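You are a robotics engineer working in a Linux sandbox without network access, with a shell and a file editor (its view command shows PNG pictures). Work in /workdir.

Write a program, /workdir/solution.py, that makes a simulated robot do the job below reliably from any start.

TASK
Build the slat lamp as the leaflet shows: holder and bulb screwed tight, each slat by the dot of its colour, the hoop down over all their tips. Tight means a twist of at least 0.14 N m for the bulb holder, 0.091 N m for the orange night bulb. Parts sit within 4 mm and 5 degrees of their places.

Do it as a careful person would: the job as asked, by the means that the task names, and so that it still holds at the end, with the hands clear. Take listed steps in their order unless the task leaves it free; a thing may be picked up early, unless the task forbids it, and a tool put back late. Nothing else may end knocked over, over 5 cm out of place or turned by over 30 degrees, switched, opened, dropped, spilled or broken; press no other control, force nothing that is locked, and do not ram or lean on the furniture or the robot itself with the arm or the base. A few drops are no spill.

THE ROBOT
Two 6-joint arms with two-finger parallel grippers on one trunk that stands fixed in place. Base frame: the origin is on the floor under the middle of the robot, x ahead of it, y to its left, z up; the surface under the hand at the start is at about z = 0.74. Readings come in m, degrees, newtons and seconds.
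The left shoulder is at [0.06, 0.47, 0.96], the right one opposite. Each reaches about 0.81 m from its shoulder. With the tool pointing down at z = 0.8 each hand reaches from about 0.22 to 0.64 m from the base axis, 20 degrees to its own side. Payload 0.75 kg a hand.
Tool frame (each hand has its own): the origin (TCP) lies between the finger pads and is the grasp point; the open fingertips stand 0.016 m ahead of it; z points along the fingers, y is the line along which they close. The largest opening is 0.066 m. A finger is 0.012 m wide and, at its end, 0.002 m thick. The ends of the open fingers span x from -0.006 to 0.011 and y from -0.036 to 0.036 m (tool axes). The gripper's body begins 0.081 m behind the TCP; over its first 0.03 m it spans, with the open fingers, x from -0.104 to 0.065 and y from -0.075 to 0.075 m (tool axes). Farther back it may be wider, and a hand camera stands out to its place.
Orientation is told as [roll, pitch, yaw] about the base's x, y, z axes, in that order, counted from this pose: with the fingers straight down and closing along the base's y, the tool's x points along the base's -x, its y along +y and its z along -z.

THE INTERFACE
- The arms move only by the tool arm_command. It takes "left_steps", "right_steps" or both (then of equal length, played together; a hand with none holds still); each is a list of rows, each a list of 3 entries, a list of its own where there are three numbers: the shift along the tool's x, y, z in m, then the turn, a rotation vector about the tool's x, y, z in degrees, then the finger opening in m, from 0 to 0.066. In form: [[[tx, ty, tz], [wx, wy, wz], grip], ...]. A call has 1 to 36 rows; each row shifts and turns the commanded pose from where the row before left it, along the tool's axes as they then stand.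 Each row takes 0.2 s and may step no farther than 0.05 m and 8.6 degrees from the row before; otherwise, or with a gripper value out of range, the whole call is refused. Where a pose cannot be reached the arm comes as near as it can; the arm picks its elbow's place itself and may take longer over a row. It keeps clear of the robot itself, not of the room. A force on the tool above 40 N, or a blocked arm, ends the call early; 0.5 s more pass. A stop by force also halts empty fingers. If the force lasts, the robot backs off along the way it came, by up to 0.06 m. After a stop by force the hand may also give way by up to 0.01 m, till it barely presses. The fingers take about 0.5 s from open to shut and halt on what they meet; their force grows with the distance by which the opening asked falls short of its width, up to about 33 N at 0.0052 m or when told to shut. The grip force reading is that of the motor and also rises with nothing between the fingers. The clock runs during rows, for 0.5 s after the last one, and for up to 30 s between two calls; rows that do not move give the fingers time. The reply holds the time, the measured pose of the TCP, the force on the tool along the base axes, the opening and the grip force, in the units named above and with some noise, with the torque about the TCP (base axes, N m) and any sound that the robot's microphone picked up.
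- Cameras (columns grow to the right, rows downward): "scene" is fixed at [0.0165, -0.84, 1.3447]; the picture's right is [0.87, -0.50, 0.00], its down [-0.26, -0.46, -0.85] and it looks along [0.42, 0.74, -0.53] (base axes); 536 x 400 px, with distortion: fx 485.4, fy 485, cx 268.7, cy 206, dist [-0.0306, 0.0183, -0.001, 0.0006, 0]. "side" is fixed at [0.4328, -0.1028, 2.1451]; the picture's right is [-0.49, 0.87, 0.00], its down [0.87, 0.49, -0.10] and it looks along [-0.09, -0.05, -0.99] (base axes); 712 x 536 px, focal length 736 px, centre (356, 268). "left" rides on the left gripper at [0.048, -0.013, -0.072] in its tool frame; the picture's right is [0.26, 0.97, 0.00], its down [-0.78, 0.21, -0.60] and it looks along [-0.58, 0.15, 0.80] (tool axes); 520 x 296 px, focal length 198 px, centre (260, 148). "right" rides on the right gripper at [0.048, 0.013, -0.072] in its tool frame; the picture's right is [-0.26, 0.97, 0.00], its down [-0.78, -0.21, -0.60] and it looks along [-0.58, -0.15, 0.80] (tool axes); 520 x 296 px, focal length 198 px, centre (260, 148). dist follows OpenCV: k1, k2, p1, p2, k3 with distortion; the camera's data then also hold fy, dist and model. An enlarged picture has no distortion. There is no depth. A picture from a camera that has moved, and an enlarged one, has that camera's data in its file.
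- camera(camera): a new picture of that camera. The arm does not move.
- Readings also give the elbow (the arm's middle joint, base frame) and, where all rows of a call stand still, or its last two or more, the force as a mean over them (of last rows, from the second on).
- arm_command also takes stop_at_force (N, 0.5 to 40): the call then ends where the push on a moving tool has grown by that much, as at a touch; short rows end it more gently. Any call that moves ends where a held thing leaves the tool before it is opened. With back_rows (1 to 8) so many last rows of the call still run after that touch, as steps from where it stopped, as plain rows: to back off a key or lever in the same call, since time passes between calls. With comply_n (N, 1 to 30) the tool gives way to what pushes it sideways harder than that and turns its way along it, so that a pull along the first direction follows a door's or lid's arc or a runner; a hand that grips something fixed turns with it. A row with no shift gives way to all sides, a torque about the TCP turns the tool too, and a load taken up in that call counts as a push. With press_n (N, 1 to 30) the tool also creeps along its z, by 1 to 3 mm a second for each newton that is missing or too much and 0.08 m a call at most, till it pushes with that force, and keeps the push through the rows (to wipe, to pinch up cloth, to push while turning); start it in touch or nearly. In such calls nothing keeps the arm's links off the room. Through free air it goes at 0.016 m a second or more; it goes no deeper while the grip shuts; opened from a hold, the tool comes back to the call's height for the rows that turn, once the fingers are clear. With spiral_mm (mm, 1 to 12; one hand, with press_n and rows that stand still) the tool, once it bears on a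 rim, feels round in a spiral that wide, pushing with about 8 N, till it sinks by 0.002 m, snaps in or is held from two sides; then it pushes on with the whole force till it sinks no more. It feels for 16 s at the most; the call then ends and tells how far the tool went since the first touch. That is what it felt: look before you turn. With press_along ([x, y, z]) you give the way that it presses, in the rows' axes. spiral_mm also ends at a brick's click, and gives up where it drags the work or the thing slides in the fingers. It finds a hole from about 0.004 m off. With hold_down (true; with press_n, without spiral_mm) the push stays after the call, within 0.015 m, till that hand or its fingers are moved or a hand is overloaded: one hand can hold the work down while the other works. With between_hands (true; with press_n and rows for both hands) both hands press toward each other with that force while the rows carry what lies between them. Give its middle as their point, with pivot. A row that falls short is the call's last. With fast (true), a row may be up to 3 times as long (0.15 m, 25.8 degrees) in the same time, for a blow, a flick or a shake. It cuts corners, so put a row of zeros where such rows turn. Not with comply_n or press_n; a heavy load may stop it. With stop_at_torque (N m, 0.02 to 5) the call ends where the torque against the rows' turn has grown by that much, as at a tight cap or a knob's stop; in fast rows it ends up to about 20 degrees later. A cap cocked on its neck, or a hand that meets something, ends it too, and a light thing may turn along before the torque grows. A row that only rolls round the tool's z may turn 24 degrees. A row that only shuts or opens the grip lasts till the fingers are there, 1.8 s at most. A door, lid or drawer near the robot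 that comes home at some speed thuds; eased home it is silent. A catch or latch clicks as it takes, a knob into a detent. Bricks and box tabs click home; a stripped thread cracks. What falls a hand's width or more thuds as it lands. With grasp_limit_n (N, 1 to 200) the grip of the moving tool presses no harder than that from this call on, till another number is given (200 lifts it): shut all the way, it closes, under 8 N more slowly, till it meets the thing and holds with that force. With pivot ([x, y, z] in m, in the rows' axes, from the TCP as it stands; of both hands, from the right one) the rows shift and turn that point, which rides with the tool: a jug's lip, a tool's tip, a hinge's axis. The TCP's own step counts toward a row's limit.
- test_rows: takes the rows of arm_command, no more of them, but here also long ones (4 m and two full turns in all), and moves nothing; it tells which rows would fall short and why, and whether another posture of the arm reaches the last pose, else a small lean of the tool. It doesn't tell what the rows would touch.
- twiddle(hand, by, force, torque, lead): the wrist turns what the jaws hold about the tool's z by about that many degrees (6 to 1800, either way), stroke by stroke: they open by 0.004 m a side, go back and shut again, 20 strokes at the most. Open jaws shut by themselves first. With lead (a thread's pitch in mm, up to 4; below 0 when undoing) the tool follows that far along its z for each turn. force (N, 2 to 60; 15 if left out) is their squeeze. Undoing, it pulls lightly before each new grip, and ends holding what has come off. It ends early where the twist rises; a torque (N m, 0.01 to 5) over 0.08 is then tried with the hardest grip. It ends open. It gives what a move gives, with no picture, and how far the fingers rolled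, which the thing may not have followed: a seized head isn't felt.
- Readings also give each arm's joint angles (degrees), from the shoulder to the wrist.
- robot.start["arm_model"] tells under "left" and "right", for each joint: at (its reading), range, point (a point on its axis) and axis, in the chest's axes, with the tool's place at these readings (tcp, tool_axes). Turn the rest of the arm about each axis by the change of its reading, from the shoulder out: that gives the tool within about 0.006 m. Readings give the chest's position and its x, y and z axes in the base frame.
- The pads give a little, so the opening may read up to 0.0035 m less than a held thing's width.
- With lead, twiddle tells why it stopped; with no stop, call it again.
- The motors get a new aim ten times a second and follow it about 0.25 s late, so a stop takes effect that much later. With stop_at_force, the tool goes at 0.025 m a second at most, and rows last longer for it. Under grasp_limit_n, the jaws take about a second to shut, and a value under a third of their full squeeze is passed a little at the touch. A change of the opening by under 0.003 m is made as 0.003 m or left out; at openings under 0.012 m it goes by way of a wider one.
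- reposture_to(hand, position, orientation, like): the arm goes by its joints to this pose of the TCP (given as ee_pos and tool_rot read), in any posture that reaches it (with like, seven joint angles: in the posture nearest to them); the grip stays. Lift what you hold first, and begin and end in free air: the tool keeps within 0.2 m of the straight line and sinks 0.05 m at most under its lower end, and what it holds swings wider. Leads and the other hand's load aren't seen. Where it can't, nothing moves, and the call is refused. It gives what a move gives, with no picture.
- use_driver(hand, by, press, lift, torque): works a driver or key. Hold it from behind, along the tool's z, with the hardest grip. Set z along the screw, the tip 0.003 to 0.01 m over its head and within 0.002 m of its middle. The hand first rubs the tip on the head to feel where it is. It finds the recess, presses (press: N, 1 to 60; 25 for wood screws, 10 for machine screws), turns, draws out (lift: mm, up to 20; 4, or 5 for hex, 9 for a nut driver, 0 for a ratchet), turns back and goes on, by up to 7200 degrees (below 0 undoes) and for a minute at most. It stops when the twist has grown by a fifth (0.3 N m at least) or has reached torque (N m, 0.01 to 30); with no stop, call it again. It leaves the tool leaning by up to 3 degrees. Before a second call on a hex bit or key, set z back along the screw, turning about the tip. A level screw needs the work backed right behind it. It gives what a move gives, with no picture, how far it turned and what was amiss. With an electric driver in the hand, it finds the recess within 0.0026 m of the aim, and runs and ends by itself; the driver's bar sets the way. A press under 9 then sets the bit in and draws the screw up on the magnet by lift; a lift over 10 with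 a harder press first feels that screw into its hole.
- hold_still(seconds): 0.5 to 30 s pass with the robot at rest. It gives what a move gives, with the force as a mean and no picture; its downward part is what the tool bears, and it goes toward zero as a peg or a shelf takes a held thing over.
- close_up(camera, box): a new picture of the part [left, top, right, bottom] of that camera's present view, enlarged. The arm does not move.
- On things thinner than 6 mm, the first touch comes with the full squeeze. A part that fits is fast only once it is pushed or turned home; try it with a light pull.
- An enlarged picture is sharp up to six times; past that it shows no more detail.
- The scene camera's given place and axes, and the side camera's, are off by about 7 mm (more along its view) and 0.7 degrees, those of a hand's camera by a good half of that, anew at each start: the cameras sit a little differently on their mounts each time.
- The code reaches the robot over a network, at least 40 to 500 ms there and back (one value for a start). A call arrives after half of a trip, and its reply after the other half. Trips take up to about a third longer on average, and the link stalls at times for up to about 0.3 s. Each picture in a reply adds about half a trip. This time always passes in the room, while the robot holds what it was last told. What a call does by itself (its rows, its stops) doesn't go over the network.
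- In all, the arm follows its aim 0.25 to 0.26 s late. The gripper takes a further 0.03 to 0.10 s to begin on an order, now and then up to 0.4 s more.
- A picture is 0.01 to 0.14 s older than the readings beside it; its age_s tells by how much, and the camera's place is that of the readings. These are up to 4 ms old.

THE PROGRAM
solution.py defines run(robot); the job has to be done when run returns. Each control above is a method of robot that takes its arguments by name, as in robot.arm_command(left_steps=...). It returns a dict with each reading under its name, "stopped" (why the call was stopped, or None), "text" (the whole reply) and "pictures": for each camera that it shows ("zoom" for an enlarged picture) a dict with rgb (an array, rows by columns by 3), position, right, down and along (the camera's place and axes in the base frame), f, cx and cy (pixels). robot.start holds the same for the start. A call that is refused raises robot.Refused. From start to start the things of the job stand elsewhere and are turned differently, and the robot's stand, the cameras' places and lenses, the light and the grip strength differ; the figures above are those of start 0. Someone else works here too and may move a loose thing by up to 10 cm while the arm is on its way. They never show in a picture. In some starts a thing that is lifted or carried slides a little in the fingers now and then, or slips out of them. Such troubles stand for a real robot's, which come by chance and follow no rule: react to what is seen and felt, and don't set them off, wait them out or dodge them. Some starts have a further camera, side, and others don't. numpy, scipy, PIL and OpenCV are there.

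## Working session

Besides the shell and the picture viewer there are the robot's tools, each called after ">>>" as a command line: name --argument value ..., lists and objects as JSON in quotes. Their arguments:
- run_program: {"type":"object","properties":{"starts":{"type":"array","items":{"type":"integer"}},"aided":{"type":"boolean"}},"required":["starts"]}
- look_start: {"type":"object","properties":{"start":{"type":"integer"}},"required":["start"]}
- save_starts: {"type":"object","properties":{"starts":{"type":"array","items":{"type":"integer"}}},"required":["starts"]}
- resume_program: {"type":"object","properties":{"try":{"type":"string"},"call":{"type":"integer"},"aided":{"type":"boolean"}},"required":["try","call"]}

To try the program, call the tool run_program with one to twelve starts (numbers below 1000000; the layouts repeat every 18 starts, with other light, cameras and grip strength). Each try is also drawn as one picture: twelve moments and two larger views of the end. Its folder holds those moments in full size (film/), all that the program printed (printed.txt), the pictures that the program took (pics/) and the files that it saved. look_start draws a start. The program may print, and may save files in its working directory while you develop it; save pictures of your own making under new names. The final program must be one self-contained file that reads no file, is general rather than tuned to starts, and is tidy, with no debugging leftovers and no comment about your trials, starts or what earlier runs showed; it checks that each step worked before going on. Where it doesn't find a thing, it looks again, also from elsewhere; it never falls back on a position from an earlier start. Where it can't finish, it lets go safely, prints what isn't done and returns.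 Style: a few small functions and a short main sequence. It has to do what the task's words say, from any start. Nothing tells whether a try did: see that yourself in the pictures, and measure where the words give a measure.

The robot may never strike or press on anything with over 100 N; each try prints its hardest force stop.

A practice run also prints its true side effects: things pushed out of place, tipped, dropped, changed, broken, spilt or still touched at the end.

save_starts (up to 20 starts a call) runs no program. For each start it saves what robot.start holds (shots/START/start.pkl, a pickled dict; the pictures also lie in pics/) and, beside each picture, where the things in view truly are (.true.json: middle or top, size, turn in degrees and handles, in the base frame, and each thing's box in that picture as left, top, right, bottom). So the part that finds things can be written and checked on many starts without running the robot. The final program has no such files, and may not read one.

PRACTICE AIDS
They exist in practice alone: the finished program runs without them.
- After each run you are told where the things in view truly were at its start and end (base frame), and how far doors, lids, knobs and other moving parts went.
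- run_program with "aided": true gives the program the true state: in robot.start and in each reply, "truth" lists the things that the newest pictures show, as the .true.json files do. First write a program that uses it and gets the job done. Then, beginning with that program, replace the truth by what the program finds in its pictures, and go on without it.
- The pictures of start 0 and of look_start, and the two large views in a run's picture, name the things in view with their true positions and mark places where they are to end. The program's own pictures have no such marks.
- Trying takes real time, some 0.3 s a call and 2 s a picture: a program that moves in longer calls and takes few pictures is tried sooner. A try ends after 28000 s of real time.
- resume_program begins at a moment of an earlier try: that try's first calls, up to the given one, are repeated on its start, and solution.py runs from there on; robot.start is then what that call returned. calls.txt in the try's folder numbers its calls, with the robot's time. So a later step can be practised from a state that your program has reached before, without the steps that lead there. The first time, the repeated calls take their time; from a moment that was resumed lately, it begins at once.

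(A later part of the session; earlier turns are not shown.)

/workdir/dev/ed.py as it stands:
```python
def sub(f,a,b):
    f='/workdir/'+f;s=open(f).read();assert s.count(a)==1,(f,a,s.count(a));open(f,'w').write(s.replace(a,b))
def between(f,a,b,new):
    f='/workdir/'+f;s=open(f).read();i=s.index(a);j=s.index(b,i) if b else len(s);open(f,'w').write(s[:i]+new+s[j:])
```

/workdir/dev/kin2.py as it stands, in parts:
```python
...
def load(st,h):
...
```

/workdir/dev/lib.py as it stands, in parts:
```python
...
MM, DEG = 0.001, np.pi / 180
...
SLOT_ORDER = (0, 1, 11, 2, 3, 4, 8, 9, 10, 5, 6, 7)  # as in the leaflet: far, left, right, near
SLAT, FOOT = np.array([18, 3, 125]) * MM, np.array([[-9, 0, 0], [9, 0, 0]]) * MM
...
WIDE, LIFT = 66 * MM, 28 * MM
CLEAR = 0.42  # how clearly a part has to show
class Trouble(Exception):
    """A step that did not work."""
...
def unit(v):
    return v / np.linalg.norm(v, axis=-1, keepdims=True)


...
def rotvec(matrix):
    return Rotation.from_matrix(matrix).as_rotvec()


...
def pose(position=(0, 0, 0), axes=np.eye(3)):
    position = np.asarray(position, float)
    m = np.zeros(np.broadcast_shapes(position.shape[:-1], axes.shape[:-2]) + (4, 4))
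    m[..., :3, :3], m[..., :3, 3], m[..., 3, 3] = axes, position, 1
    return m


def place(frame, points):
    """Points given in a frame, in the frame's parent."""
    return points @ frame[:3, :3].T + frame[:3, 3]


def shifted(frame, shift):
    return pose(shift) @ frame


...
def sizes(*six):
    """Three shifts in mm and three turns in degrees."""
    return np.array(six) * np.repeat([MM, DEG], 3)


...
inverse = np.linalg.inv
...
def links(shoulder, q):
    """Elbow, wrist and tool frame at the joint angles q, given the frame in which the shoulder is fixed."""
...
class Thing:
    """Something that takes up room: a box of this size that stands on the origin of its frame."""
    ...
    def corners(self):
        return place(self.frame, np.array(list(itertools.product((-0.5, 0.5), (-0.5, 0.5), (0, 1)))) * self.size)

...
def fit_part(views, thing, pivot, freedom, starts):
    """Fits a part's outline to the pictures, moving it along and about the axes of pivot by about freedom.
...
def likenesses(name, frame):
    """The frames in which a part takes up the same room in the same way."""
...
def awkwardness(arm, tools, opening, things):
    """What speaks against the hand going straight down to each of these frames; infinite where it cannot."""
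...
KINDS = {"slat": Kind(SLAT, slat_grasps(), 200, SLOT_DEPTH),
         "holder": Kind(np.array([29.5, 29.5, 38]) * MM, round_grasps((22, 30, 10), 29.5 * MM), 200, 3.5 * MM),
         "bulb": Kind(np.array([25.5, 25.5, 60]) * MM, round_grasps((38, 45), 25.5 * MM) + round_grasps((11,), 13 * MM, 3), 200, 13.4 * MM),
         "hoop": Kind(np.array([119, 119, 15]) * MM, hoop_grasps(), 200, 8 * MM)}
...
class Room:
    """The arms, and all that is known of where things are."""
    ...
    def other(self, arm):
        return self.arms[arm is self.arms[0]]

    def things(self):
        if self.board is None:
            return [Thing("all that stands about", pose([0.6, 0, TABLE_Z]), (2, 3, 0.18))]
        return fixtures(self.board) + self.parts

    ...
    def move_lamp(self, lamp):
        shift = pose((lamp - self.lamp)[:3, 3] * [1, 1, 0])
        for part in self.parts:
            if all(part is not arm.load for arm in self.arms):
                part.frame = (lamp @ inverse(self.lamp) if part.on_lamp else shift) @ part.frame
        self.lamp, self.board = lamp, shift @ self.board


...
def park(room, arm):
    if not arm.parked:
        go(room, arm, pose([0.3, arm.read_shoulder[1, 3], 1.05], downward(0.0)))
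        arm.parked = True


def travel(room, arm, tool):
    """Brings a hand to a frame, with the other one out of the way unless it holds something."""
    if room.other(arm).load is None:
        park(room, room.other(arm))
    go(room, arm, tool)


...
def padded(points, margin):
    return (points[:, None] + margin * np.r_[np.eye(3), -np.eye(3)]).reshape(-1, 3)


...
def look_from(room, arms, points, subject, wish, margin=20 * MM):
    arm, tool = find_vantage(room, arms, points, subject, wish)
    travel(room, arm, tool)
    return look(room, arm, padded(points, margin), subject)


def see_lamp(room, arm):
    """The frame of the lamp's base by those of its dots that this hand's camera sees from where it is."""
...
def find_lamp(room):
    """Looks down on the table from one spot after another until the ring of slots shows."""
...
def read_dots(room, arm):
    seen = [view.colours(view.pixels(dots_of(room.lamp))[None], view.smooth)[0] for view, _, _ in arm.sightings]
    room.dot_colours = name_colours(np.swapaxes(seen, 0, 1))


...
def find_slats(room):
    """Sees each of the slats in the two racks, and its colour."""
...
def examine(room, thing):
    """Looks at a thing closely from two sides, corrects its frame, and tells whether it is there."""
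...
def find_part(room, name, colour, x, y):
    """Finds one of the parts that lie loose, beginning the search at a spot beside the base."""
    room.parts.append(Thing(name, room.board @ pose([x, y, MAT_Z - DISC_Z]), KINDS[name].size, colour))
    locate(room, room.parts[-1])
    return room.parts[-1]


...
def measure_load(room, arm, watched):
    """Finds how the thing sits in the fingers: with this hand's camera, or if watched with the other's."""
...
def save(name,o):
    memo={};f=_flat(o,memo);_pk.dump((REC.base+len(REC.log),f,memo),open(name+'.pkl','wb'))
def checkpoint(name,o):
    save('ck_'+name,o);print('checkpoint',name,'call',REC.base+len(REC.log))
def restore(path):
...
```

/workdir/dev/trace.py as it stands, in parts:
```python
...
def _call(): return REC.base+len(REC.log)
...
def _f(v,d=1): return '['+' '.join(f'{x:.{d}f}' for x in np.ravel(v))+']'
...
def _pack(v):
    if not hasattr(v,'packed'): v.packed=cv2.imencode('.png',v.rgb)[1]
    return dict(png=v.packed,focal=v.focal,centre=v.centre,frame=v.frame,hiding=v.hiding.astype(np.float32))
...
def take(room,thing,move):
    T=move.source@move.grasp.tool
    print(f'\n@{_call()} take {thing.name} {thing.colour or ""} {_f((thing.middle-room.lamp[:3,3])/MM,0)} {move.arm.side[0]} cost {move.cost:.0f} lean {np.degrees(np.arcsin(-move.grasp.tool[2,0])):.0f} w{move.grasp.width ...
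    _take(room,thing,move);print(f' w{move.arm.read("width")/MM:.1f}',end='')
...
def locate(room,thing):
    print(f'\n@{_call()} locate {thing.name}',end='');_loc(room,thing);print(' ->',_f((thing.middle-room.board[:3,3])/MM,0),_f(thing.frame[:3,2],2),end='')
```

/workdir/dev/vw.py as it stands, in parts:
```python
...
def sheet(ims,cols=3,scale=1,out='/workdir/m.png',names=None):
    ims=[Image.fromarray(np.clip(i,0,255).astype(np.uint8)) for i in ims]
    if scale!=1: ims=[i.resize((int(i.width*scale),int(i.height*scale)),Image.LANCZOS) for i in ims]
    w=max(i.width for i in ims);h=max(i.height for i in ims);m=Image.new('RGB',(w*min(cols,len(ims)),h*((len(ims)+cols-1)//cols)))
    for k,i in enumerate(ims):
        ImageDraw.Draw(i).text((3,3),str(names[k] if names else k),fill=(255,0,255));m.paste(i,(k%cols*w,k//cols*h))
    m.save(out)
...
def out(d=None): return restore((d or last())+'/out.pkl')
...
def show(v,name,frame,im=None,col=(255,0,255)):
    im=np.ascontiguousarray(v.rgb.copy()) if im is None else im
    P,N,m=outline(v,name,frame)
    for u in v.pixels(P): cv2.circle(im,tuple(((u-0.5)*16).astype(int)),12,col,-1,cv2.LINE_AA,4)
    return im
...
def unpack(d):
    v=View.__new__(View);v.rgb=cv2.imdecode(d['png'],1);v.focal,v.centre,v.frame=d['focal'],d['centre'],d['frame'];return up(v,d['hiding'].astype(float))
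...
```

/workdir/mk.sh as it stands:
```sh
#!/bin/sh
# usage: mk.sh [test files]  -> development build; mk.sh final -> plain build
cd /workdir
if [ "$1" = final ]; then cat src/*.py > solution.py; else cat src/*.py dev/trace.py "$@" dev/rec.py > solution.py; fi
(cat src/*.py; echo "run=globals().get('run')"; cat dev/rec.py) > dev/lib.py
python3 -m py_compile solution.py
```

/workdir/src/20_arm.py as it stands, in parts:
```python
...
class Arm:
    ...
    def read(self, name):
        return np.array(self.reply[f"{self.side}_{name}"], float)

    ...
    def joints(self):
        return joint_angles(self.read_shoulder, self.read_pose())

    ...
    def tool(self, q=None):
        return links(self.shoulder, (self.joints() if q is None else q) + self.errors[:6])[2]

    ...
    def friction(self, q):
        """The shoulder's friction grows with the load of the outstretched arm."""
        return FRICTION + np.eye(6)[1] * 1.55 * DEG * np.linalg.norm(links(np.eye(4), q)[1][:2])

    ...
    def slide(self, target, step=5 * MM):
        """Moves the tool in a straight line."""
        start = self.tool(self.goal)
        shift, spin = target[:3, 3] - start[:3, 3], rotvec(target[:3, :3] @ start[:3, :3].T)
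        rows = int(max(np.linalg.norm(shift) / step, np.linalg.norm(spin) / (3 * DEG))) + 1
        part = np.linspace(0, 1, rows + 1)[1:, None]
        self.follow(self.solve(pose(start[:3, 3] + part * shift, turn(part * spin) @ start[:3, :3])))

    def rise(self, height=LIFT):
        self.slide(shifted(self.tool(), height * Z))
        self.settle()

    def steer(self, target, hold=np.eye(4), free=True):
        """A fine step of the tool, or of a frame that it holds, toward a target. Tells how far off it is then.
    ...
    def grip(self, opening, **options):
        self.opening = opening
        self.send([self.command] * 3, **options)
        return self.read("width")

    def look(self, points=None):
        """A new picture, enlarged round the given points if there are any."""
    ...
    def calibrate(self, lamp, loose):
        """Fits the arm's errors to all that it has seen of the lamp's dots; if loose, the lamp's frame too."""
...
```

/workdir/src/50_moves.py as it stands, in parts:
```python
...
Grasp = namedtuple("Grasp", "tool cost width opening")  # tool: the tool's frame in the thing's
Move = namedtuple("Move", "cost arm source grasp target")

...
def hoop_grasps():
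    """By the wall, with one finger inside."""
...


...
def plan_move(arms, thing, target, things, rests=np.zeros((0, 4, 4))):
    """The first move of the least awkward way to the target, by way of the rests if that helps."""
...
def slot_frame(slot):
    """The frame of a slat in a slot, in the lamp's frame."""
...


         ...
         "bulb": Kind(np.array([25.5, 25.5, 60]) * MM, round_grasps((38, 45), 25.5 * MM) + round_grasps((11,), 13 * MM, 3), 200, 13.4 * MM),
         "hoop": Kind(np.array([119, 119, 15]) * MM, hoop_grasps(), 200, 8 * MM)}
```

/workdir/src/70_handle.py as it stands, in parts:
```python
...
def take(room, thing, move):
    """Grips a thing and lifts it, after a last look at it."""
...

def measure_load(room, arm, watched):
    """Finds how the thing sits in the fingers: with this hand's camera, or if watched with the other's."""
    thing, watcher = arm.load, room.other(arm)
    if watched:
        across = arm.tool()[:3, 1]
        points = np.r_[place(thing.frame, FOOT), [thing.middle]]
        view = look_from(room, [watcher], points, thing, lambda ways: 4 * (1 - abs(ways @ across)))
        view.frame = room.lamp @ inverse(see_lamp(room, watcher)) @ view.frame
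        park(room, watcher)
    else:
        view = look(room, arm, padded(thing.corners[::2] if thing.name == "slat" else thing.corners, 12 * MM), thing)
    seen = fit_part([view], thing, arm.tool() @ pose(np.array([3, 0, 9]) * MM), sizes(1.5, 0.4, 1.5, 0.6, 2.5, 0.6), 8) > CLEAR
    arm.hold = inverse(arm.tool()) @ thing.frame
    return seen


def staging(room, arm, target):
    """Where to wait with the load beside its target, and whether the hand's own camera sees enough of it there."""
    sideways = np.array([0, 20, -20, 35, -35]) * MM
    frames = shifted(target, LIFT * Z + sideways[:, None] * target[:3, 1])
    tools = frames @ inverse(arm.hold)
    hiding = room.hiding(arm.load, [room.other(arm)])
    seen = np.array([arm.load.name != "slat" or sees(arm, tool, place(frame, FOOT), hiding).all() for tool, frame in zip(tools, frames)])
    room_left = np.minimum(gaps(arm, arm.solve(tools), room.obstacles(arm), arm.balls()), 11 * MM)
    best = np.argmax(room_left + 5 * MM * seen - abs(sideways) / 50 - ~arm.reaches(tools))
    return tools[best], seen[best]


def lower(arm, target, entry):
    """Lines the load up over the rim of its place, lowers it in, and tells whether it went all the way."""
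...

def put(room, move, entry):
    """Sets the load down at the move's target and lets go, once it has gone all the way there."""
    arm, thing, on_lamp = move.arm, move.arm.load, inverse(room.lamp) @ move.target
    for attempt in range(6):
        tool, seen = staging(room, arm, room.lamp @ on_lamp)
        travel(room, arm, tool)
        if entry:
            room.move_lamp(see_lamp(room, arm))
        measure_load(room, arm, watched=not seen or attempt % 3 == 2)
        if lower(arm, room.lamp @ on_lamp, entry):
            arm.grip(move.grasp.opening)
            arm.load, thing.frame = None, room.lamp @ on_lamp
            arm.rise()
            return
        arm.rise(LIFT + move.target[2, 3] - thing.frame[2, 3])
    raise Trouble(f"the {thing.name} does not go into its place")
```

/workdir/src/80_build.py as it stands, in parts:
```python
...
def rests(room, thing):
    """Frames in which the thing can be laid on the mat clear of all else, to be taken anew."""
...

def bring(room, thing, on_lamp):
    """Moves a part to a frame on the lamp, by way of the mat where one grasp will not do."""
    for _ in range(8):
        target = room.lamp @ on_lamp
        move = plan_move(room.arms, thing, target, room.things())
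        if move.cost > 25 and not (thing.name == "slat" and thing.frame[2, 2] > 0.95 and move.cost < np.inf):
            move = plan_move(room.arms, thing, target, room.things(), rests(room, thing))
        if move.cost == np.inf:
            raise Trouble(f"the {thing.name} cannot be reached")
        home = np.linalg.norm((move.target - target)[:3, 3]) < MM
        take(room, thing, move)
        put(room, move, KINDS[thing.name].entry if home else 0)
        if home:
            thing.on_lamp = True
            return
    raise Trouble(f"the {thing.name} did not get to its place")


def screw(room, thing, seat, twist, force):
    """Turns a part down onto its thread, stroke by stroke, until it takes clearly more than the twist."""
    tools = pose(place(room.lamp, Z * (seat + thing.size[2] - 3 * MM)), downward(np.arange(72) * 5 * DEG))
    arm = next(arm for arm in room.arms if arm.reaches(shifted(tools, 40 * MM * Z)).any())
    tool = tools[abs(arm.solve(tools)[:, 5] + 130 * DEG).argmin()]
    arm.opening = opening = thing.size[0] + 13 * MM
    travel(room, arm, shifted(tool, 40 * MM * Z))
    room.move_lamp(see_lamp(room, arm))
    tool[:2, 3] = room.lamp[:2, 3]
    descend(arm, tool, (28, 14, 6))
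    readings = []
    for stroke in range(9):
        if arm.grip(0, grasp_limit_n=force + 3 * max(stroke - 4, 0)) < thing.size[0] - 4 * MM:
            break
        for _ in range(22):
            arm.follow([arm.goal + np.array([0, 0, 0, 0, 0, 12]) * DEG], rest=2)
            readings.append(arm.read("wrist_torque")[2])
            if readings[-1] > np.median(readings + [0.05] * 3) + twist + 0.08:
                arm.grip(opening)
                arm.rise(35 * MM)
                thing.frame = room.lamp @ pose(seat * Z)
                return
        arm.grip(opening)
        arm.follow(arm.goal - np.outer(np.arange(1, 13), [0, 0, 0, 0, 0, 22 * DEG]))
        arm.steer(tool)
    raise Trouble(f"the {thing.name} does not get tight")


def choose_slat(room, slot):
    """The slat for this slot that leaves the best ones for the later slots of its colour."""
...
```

View /workdir/m.png

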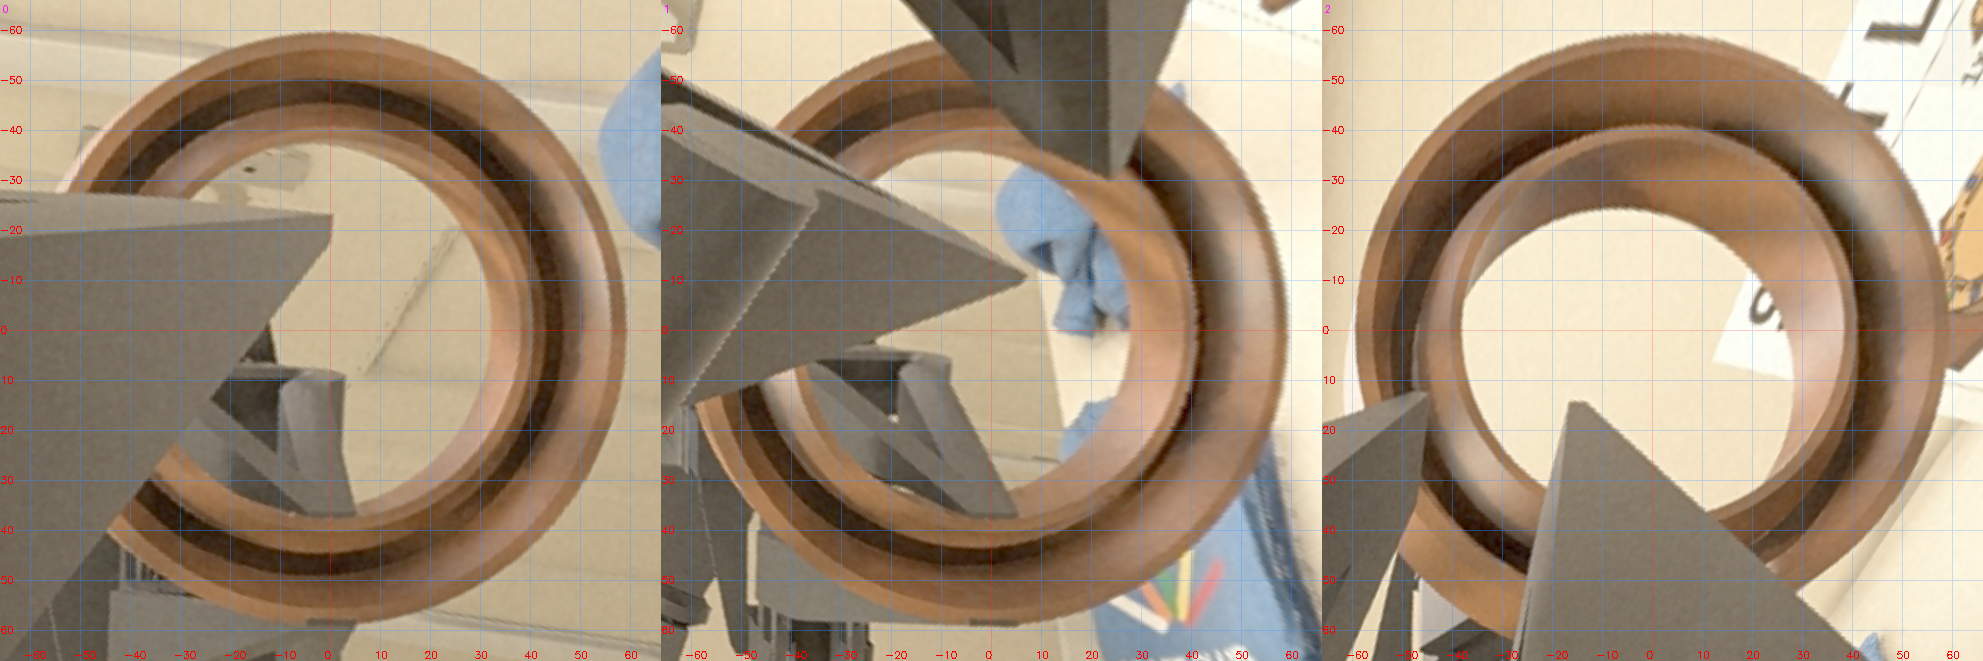

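```bash
cd /workdir; cat > dev/t_hp.py <<'E'
def fix(room,robot):
    for arm in room.arms:
        if 'left_ee_pos' in robot.start: arm.reply=robot.start
        if not hasattr(arm,'slack'):
            arm.goal=arm.joints();arm.slack=arm.drive*arm.friction(arm.goal);arm.sag=np.zeros(6);arm.command=links(arm.read_shoulder,arm.goal+arm.slack)[2]
def run(robot):
    room=restore('/workdir/runs/035_start133/ck_held.pkl');fix(room,robot)
    O=room.parts[-1];V=[]
    arm=[a for a in room.arms if a.load][0]
    hold=arm.hold
    tg=room.lamp@pose(97*MM*Z)
    fr=likenesses('hoop',tg);c=awkwardness(arm,fr@inverse(hold),34*MM,room.things()[:-1]);print(c)
    tg=fr[c.argmin()];on=inverse(room.lamp)@tg
    travel(room,arm,shifted(tg,LIFT*Z)@inverse(arm.hold))
    room.move_lamp(see_lamp(room,arm))
    measure_load(room,arm,False)
    tg=room.lamp@on
    checkpoint('over',room)
    arm.slide(shifted(tg,22*MM*Z)@inverse(arm.hold))
    for h in (19,16,14,14,11,8,5,2,-1,-4,-7):
        m=arm.steer(shifted(tg,h*MM*Z),arm.hold,free=h>=11)
        print(h,_f(m/MM),_f(rotvec((inverse(tg)@arm.tool()@arm.hold)[:3,:3])/DEG),arm.read('wrist_force'),arm.read('wrist_torque'))
        if m[2]>6*MM: break
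    V.append(_pack(look(room,arm,padded(O.corners,10*MM),O)))
    arm.grip(34*MM);arm.load=None;O.frame=tg;arm.rise()
    V.append(_pack(look(room,arm,padded(O.corners,10*MM),O)))
    checkpoint('put',room)
    for way in (unit(.2*Z-X),unit(.2*Z-Y),unit(.2*Z+Y)):
        v=look_from(room,room.arms,O.corners,O,lambda w:-8*w@way);V.append(_pack(v))
    OUT.append(('views',V,O.frame,room.lamp))
E
./mk.sh dev/t_hp.py
```

```text
(no output)
```

>>> resume_program --try "035_start133" --call 725 --aided true

```text
start 133: the program ran to its end; ended at 1693 s after 29 calls; force stops 0; side effects: none; picture: runs/036_start133/film.png
truly, at the start (base frame, m): shade slat middle [0.324, -0.195, 0.813], turned -90.0 degrees; shade slat middle [0.278, 0.115, 0.813], turned -90.0 degrees; shade slat middle [0.416, -0.195, 0.813], turned -90.0 degrees; shade slat middle [0.462, 0.115, 0.813], turned -90.0 degrees; shade slat middle [0.37, 0.115, 0.813], turned -90.0 degrees; shade slat middle [0.462, -0.195, 0.813], turned -90.0 degrees; shade slat middle [0.508, 0.115, 0.813], turned -90.0 degrees; shade slat middle [0.278, -0.195, 0.813], turned -90.0 degrees; shade slat middle [0.508, -0.195, 0.813], turned -90.0 degrees; shade slat middle [0.416, 0.115, 0.813], turned -90.0 degrees; shade slat middle [0.324, 0.115, 0.813], turned -90.0 degrees; shade slat middle [0.37, -0.195, 0.813], turned -90.0 degrees; grooved hoop middle [0.38, 0.221, 0.758], turned 167.0 degrees; bulb holder middle [0.376, -0.287, 0.766], turned 123.0 degrees; orange night bulb middle [0.439, -0.309, 0.763], turned 139.0 degrees; slotted lamp base middle [0.405, -0.04, 0.771], turned -90.0 degrees
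truly, at the end (base frame, m): shade slat middle [0.428, -0.082, 0.827], turned -150.0 degrees; shade slat middle [0.447, -0.065, 0.827], turned -121.0 degrees; shade slat middle [0.381, -0.081, 0.827], turned 150.0 degrees; shade slat middle [0.448, -0.016, 0.827], turned -61.0 degrees; shade slat middle [0.429, 0.002, 0.827], turned -30.0 degrees; shade slat middle [0.363, -0.064, 0.827], turned -61.0 degrees; shade slat middle [0.381, 0.002, 0.827], turned 30.0 degrees; shade slat middle [0.404, -0.088, 0.827], turned 180.0 degrees; shade slat middle [0.405, 0.008, 0.827], turned 0.0 degrees; shade slat middle [0.453, -0.04, 0.827], turned -91.0 degrees; shade slat middle [0.364, -0.016, 0.827], turned -121.0 degrees; grooved hoop middle [0.407, -0.04, 0.887], turned 16.0 degrees; bulb holder middle [0.405, -0.04, 0.8], turned 151.0 degrees; orange night bulb middle [0.405, -0.04, 0.832], turned -120.0 degrees; slotted lamp base middle [0.405, -0.04, 0.771], turned -90.0 degrees; slat lamp project board middle [0.395, -0.04, 0.753], turned -90.0 degrees
[2.19 1.58 1.48 1.52 2.13  inf  inf  inf  inf  inf  inf  inf  inf  inf  inf  inf  inf  inf  inf  inf  inf  inf  inf  inf]
 lamp [-0.0 0.0 0.0 0.0 -0.0 0.0]
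    own #0 c0.82 [0.5 -0.1 -0.2 -0.1 -0.0 0.0]checkpoint over call 729
19 [-0.1 -0.5 0.2] [-0.4 -0.0 -0.1] [ 13.4 -19.7   1.9] [ 0.24  0.21 -0.01]
16 [-0.8 0.4 -0.7] [-0.3 -0.0 -0.1] [ 14.4 -20.7   0.8] [ 0.19  0.16 -0.02]
14 [-0.4 -0.3 1.7] [-0.6 -0.1 -0.1] [ 11.4 -16.4   1.7] [0.2  0.21 0.04]
14 [0.2 -0.3 0.5] [-0.7 -0.1 -0.1] [ 11.6 -18.1   2. ] [0.23 0.19 0.02]
11 [0.1 0.6 -1.2] [-0.5 -0.1 -0.1] [ 12.5 -18.9   0.6] [0.21 0.2  0.03]
8 [-0.0 1.3 -1.4] [-0.5 -0.1 -0.1] [ 13.1 -18.4   1.2] [0.2  0.22 0.03]
5 [0.6 0.8 0.6] [-0.7 -0.1 -0.1] [ 11.3 -17.2   0.6] [ 0.23  0.19 -0.02]
2 [0.7 0.7 0.9] [-0.8 -0.1 -0.1] [ 12.4 -17.7   2.6] [0.21 0.21 0.02]
-1 [0.9 0.8 4.1] [-1.1 -0.1 -0.1] [ 12.8 -17.2   3.9] [ 0.24  0.2  -0.02]
-4 [1.8 -0.2 7.4] [-1.6 -0.2 -0.1] [  9.6 -13.3   4.1] [0.24 0.2  0.01]
checkpoint put call 744
```

```bash
cd /workdir/dev; rm -f ../m.png; cat > q.py <<'E'
from vw import *
O=out('/workdir/runs/036_start133');_,V,F,L=O[-1]
V=[unpack(v) for v in V]
th=Thing('hoop',F,KINDS['hoop'].size,'brown')
print(fit_part(V[2:],th,pose(th.middle),sizes(3,3,3,2,2,2),8), (inverse(L)@th.frame)[:3,3]/MM, th.frame[:3,2]/DEG)
sheet([show(v,'hoop',th.frame) for v in V],3)
E
python3 q.py
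```

```text
0.7949336123478209 [ 1.84 -0.38 98.92] [ 0.06  0.13 57.3 ]
```

View /workdir/m.png

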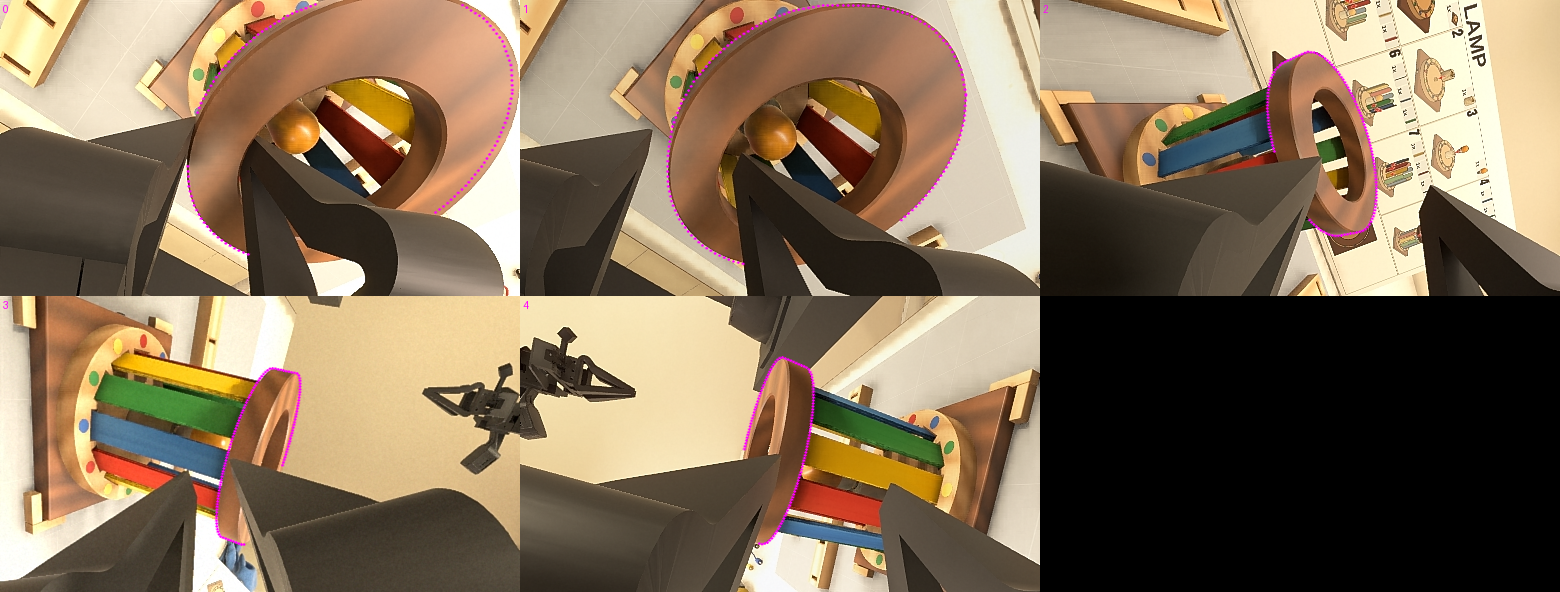

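View /workdir/runs/036_start133/film.png

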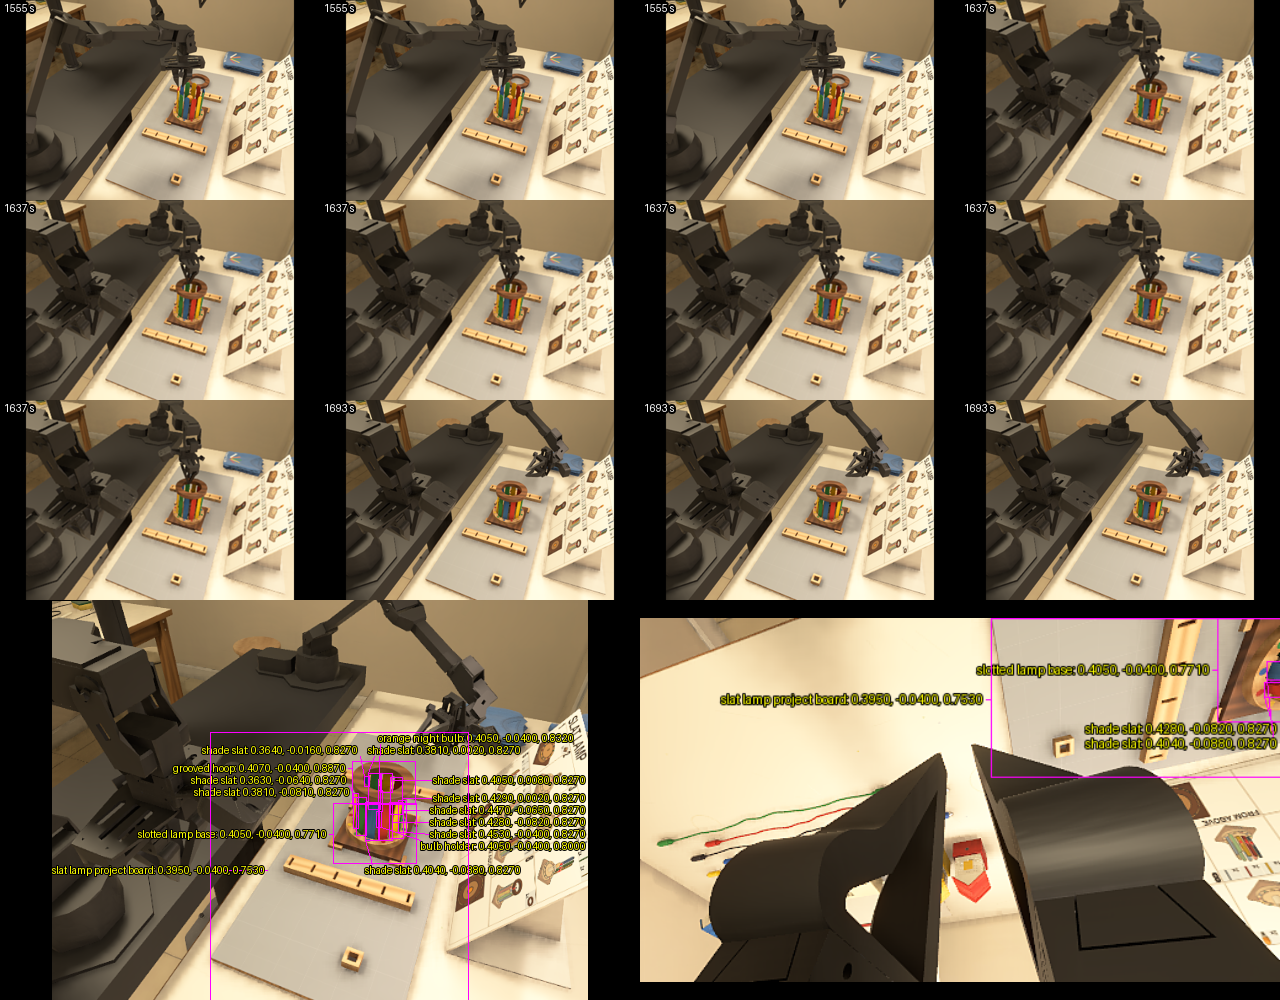

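```bash
cd /workdir; cp -r src dev/src_old4; cd dev; cat > q.py <<'E'
from ed import *
sub('src/50_moves.py','hoop_grasps(), 200, 8 * MM)','hoop_grasps(), 200, 10 * MM)')
between('src/70_handle.py','def measure_load','def staging','''def measure_load(room, arm, watched):
    """Finds how the thing sits in the fingers: with this hand's camera, or if watched with the other's."""
    thing, watcher = arm.load, room.other(arm)
    if watched:
        across = arm.tool()[:3, 1]
        points = np.r_[place(thing.frame, FOOT), [thing.middle]]
        view = look_from(room, [watcher], points, thing, lambda ways: 4 * (1 - abs(ways @ across)))
        view.frame = room.lamp @ inverse(see_lamp(room, watcher)) @ view.frame
        park(room, watcher)
    else:
        view = look(room, arm, padded(thing.corners[::2] if thing.name == "slat" else thing.corners, 16 * MM), thing)
    pads = arm.tool() @ pose(np.array([3, 0, 9]) * MM)
    for freedom, starts in ((sizes(1.5, 0.4, 1.5, 0.6, 2.5, 0.6), 8), (sizes(4, 0.4, 4, 1, 8, 1), 24)):
        if fit_part([view], thing, pads, freedom, starts) > CLEAR:
            arm.hold = inverse(arm.tool()) @ thing.frame
            return
    raise Trouble(f"the {thing.name} does not show clearly in the fingers")


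''')
between('src/70_handle.py','def put(',None,'''def let_go(arm, opening):
    arm.load = None
    arm.grip(opening)
    arm.rise()


def put(room, move, watched):
    """Sets the load down at the move's target and lets go, once it has gone all the way there."""
    arm, thing = move.arm, move.arm.load
    tool, seen = staging(room, arm, room.lamp @ move.target)
    travel(room, arm, tool)
    if move.entry:
        room.move_lamp(see_lamp(room, arm))
    measure_load(room, arm, watched or not seen)
    if not lower(arm, room.lamp @ move.target, move.entry):
        raise Trouble(f"the {thing.name} did not go all the way down")
    let_go(arm, move.grasp.opening)
    thing.frame = room.lamp @ move.target
    view = look(room, arm, padded(thing.corners, 8 * MM), thing)
    if move.entry and fit_part([view], thing, thing.frame, sizes(1, 1, 2, 2, 2, 1), 4) < CLEAR:
        raise Trouble(f"the {thing.name} does not show where it was put")


def recover(room, thing):
    """After a mishap: draws the hands up, and finds the thing again unless it is still held."""
    for arm in room.arms:
        if arm.load is not None and arm.read("width") < 0.4 * min(arm.load.size.min(), 13 * MM):
            arm.load = None
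        if arm.load is None and arm.opening == 0:
            arm.grip(arm.read("width") + 10 * MM)
        if not arm.parked:
            arm.rise(20 * MM)
    if all(arm.load is None for arm in room.arms) and not examine(room, thing):
        locate(room, thing)


''')
sub('src/50_moves.py','Move = namedtuple("Move", "cost arm source grasp target")','Move = namedtuple("Move", "cost arm source grasp target entry", defaults=[0])')
between('src/80_build.py','def bring(','def screw(','''def next_move(room, thing, home):
    """The move that takes a part toward its home on the lamp; its target is given in the lamp's frame."""
    move = plan_move(room.arms, thing, room.lamp @ home, room.things())
    if move.cost > 25 and not (thing.name == "slat" and thing.frame[2, 2] > 0.95 and move.cost < np.inf):
        move = plan_move(room.arms, thing, room.lamp @ home, room.things(), rests(room, thing))
    if move.cost == np.inf:
        raise Trouble(f"the {thing.name} cannot be reached")
    target = inverse(room.lamp) @ move.target
    return move._replace(target=target, entry=KINDS[thing.name].entry * (np.linalg.norm((target - home)[:3, 3]) < MM))


def sits_at(room, thing, home):
    off = inverse(room.lamp @ home) @ thing.frame
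    return np.linalg.norm(off[:3, 3]) < 2.8 * MM and off[2, 2] > np.cos(4 * DEG)


def bring(room, thing, home):
    """Moves a part to its home on the lamp, trying again after whatever goes wrong."""
    tries = 0
    for _ in range(16):
        try:
            if all(arm.load is None for arm in room.arms):
                move, tries = next_move(room, thing, home), 0
                take(room, thing, move)
            tries += 1
            put(room, move, watched=tries % 3 == 0)
        except Trouble as trouble:
            print(f"Trying again: {trouble}.")
            recover(room, thing)
        thing.on_lamp = all(arm.load is None for arm in room.arms) and sits_at(room, thing, home)
        if thing.on_lamp:
            return
    raise Trouble(f"the {thing.name} does not get to its place")


''')
sub('dev/trace.py',"{_f((move.target-room.lamp)[:3,3]/MM,0)}","{_f(move.target[:3,3]/MM,0)}")
E
python3 q.py; cat > t.py <<'E'
def run(robot):
    room=Room(robot)
    for arm in room.arms: arm.rise(5*MM)
    first=find_lamp(room)
    for arm in (first,room.other(first)): calibrate(room,arm,arm is first)
    read_dots(room,first);find_slats(room)
    print(_f(room.lamp[:3,3]/MM),''.join(c[0] for c in room.dot_colours),''.join(p.colour[0] for p in room.parts),_call())
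    H,B,O=find_part(room,'holder','cream',-.04,-.31),find_part(room,'bulb','orange',.04,-.31),find_part(room,'hoop','brown',0,.3)
    checkpoint('found',room)
    bring(room,H,pose(6.5*MM*Z));screw(room,H,0,.14,20);checkpoint('holder',room)
    bring(room,B,pose(24.6*MM*Z));screw(room,B,.021,.091,14);checkpoint('bulb',room)
    for slot in SLOT_ORDER:
        bring(room,choose_slat(room,slot),slot_frame(slot));save(f'ck_slat{slot}',room)
    checkpoint('slats',room)
    bring(room,O,pose(99*MM*Z))
    for arm in room.arms: park(room,arm)
    print('\nDONE',_call())
E
cd ..; ./mk.sh dev/t.py; nproc; free -g; df -h /workdir | tail -1; du -sh runs
```

```text
2
               total        used        free      shared  buff/cache   available
Mem:               3           0           3           0           0           3
Swap:              0           0           0
/dev/vda        252G  3.7G   78G   5% /
2.2G	runs
```

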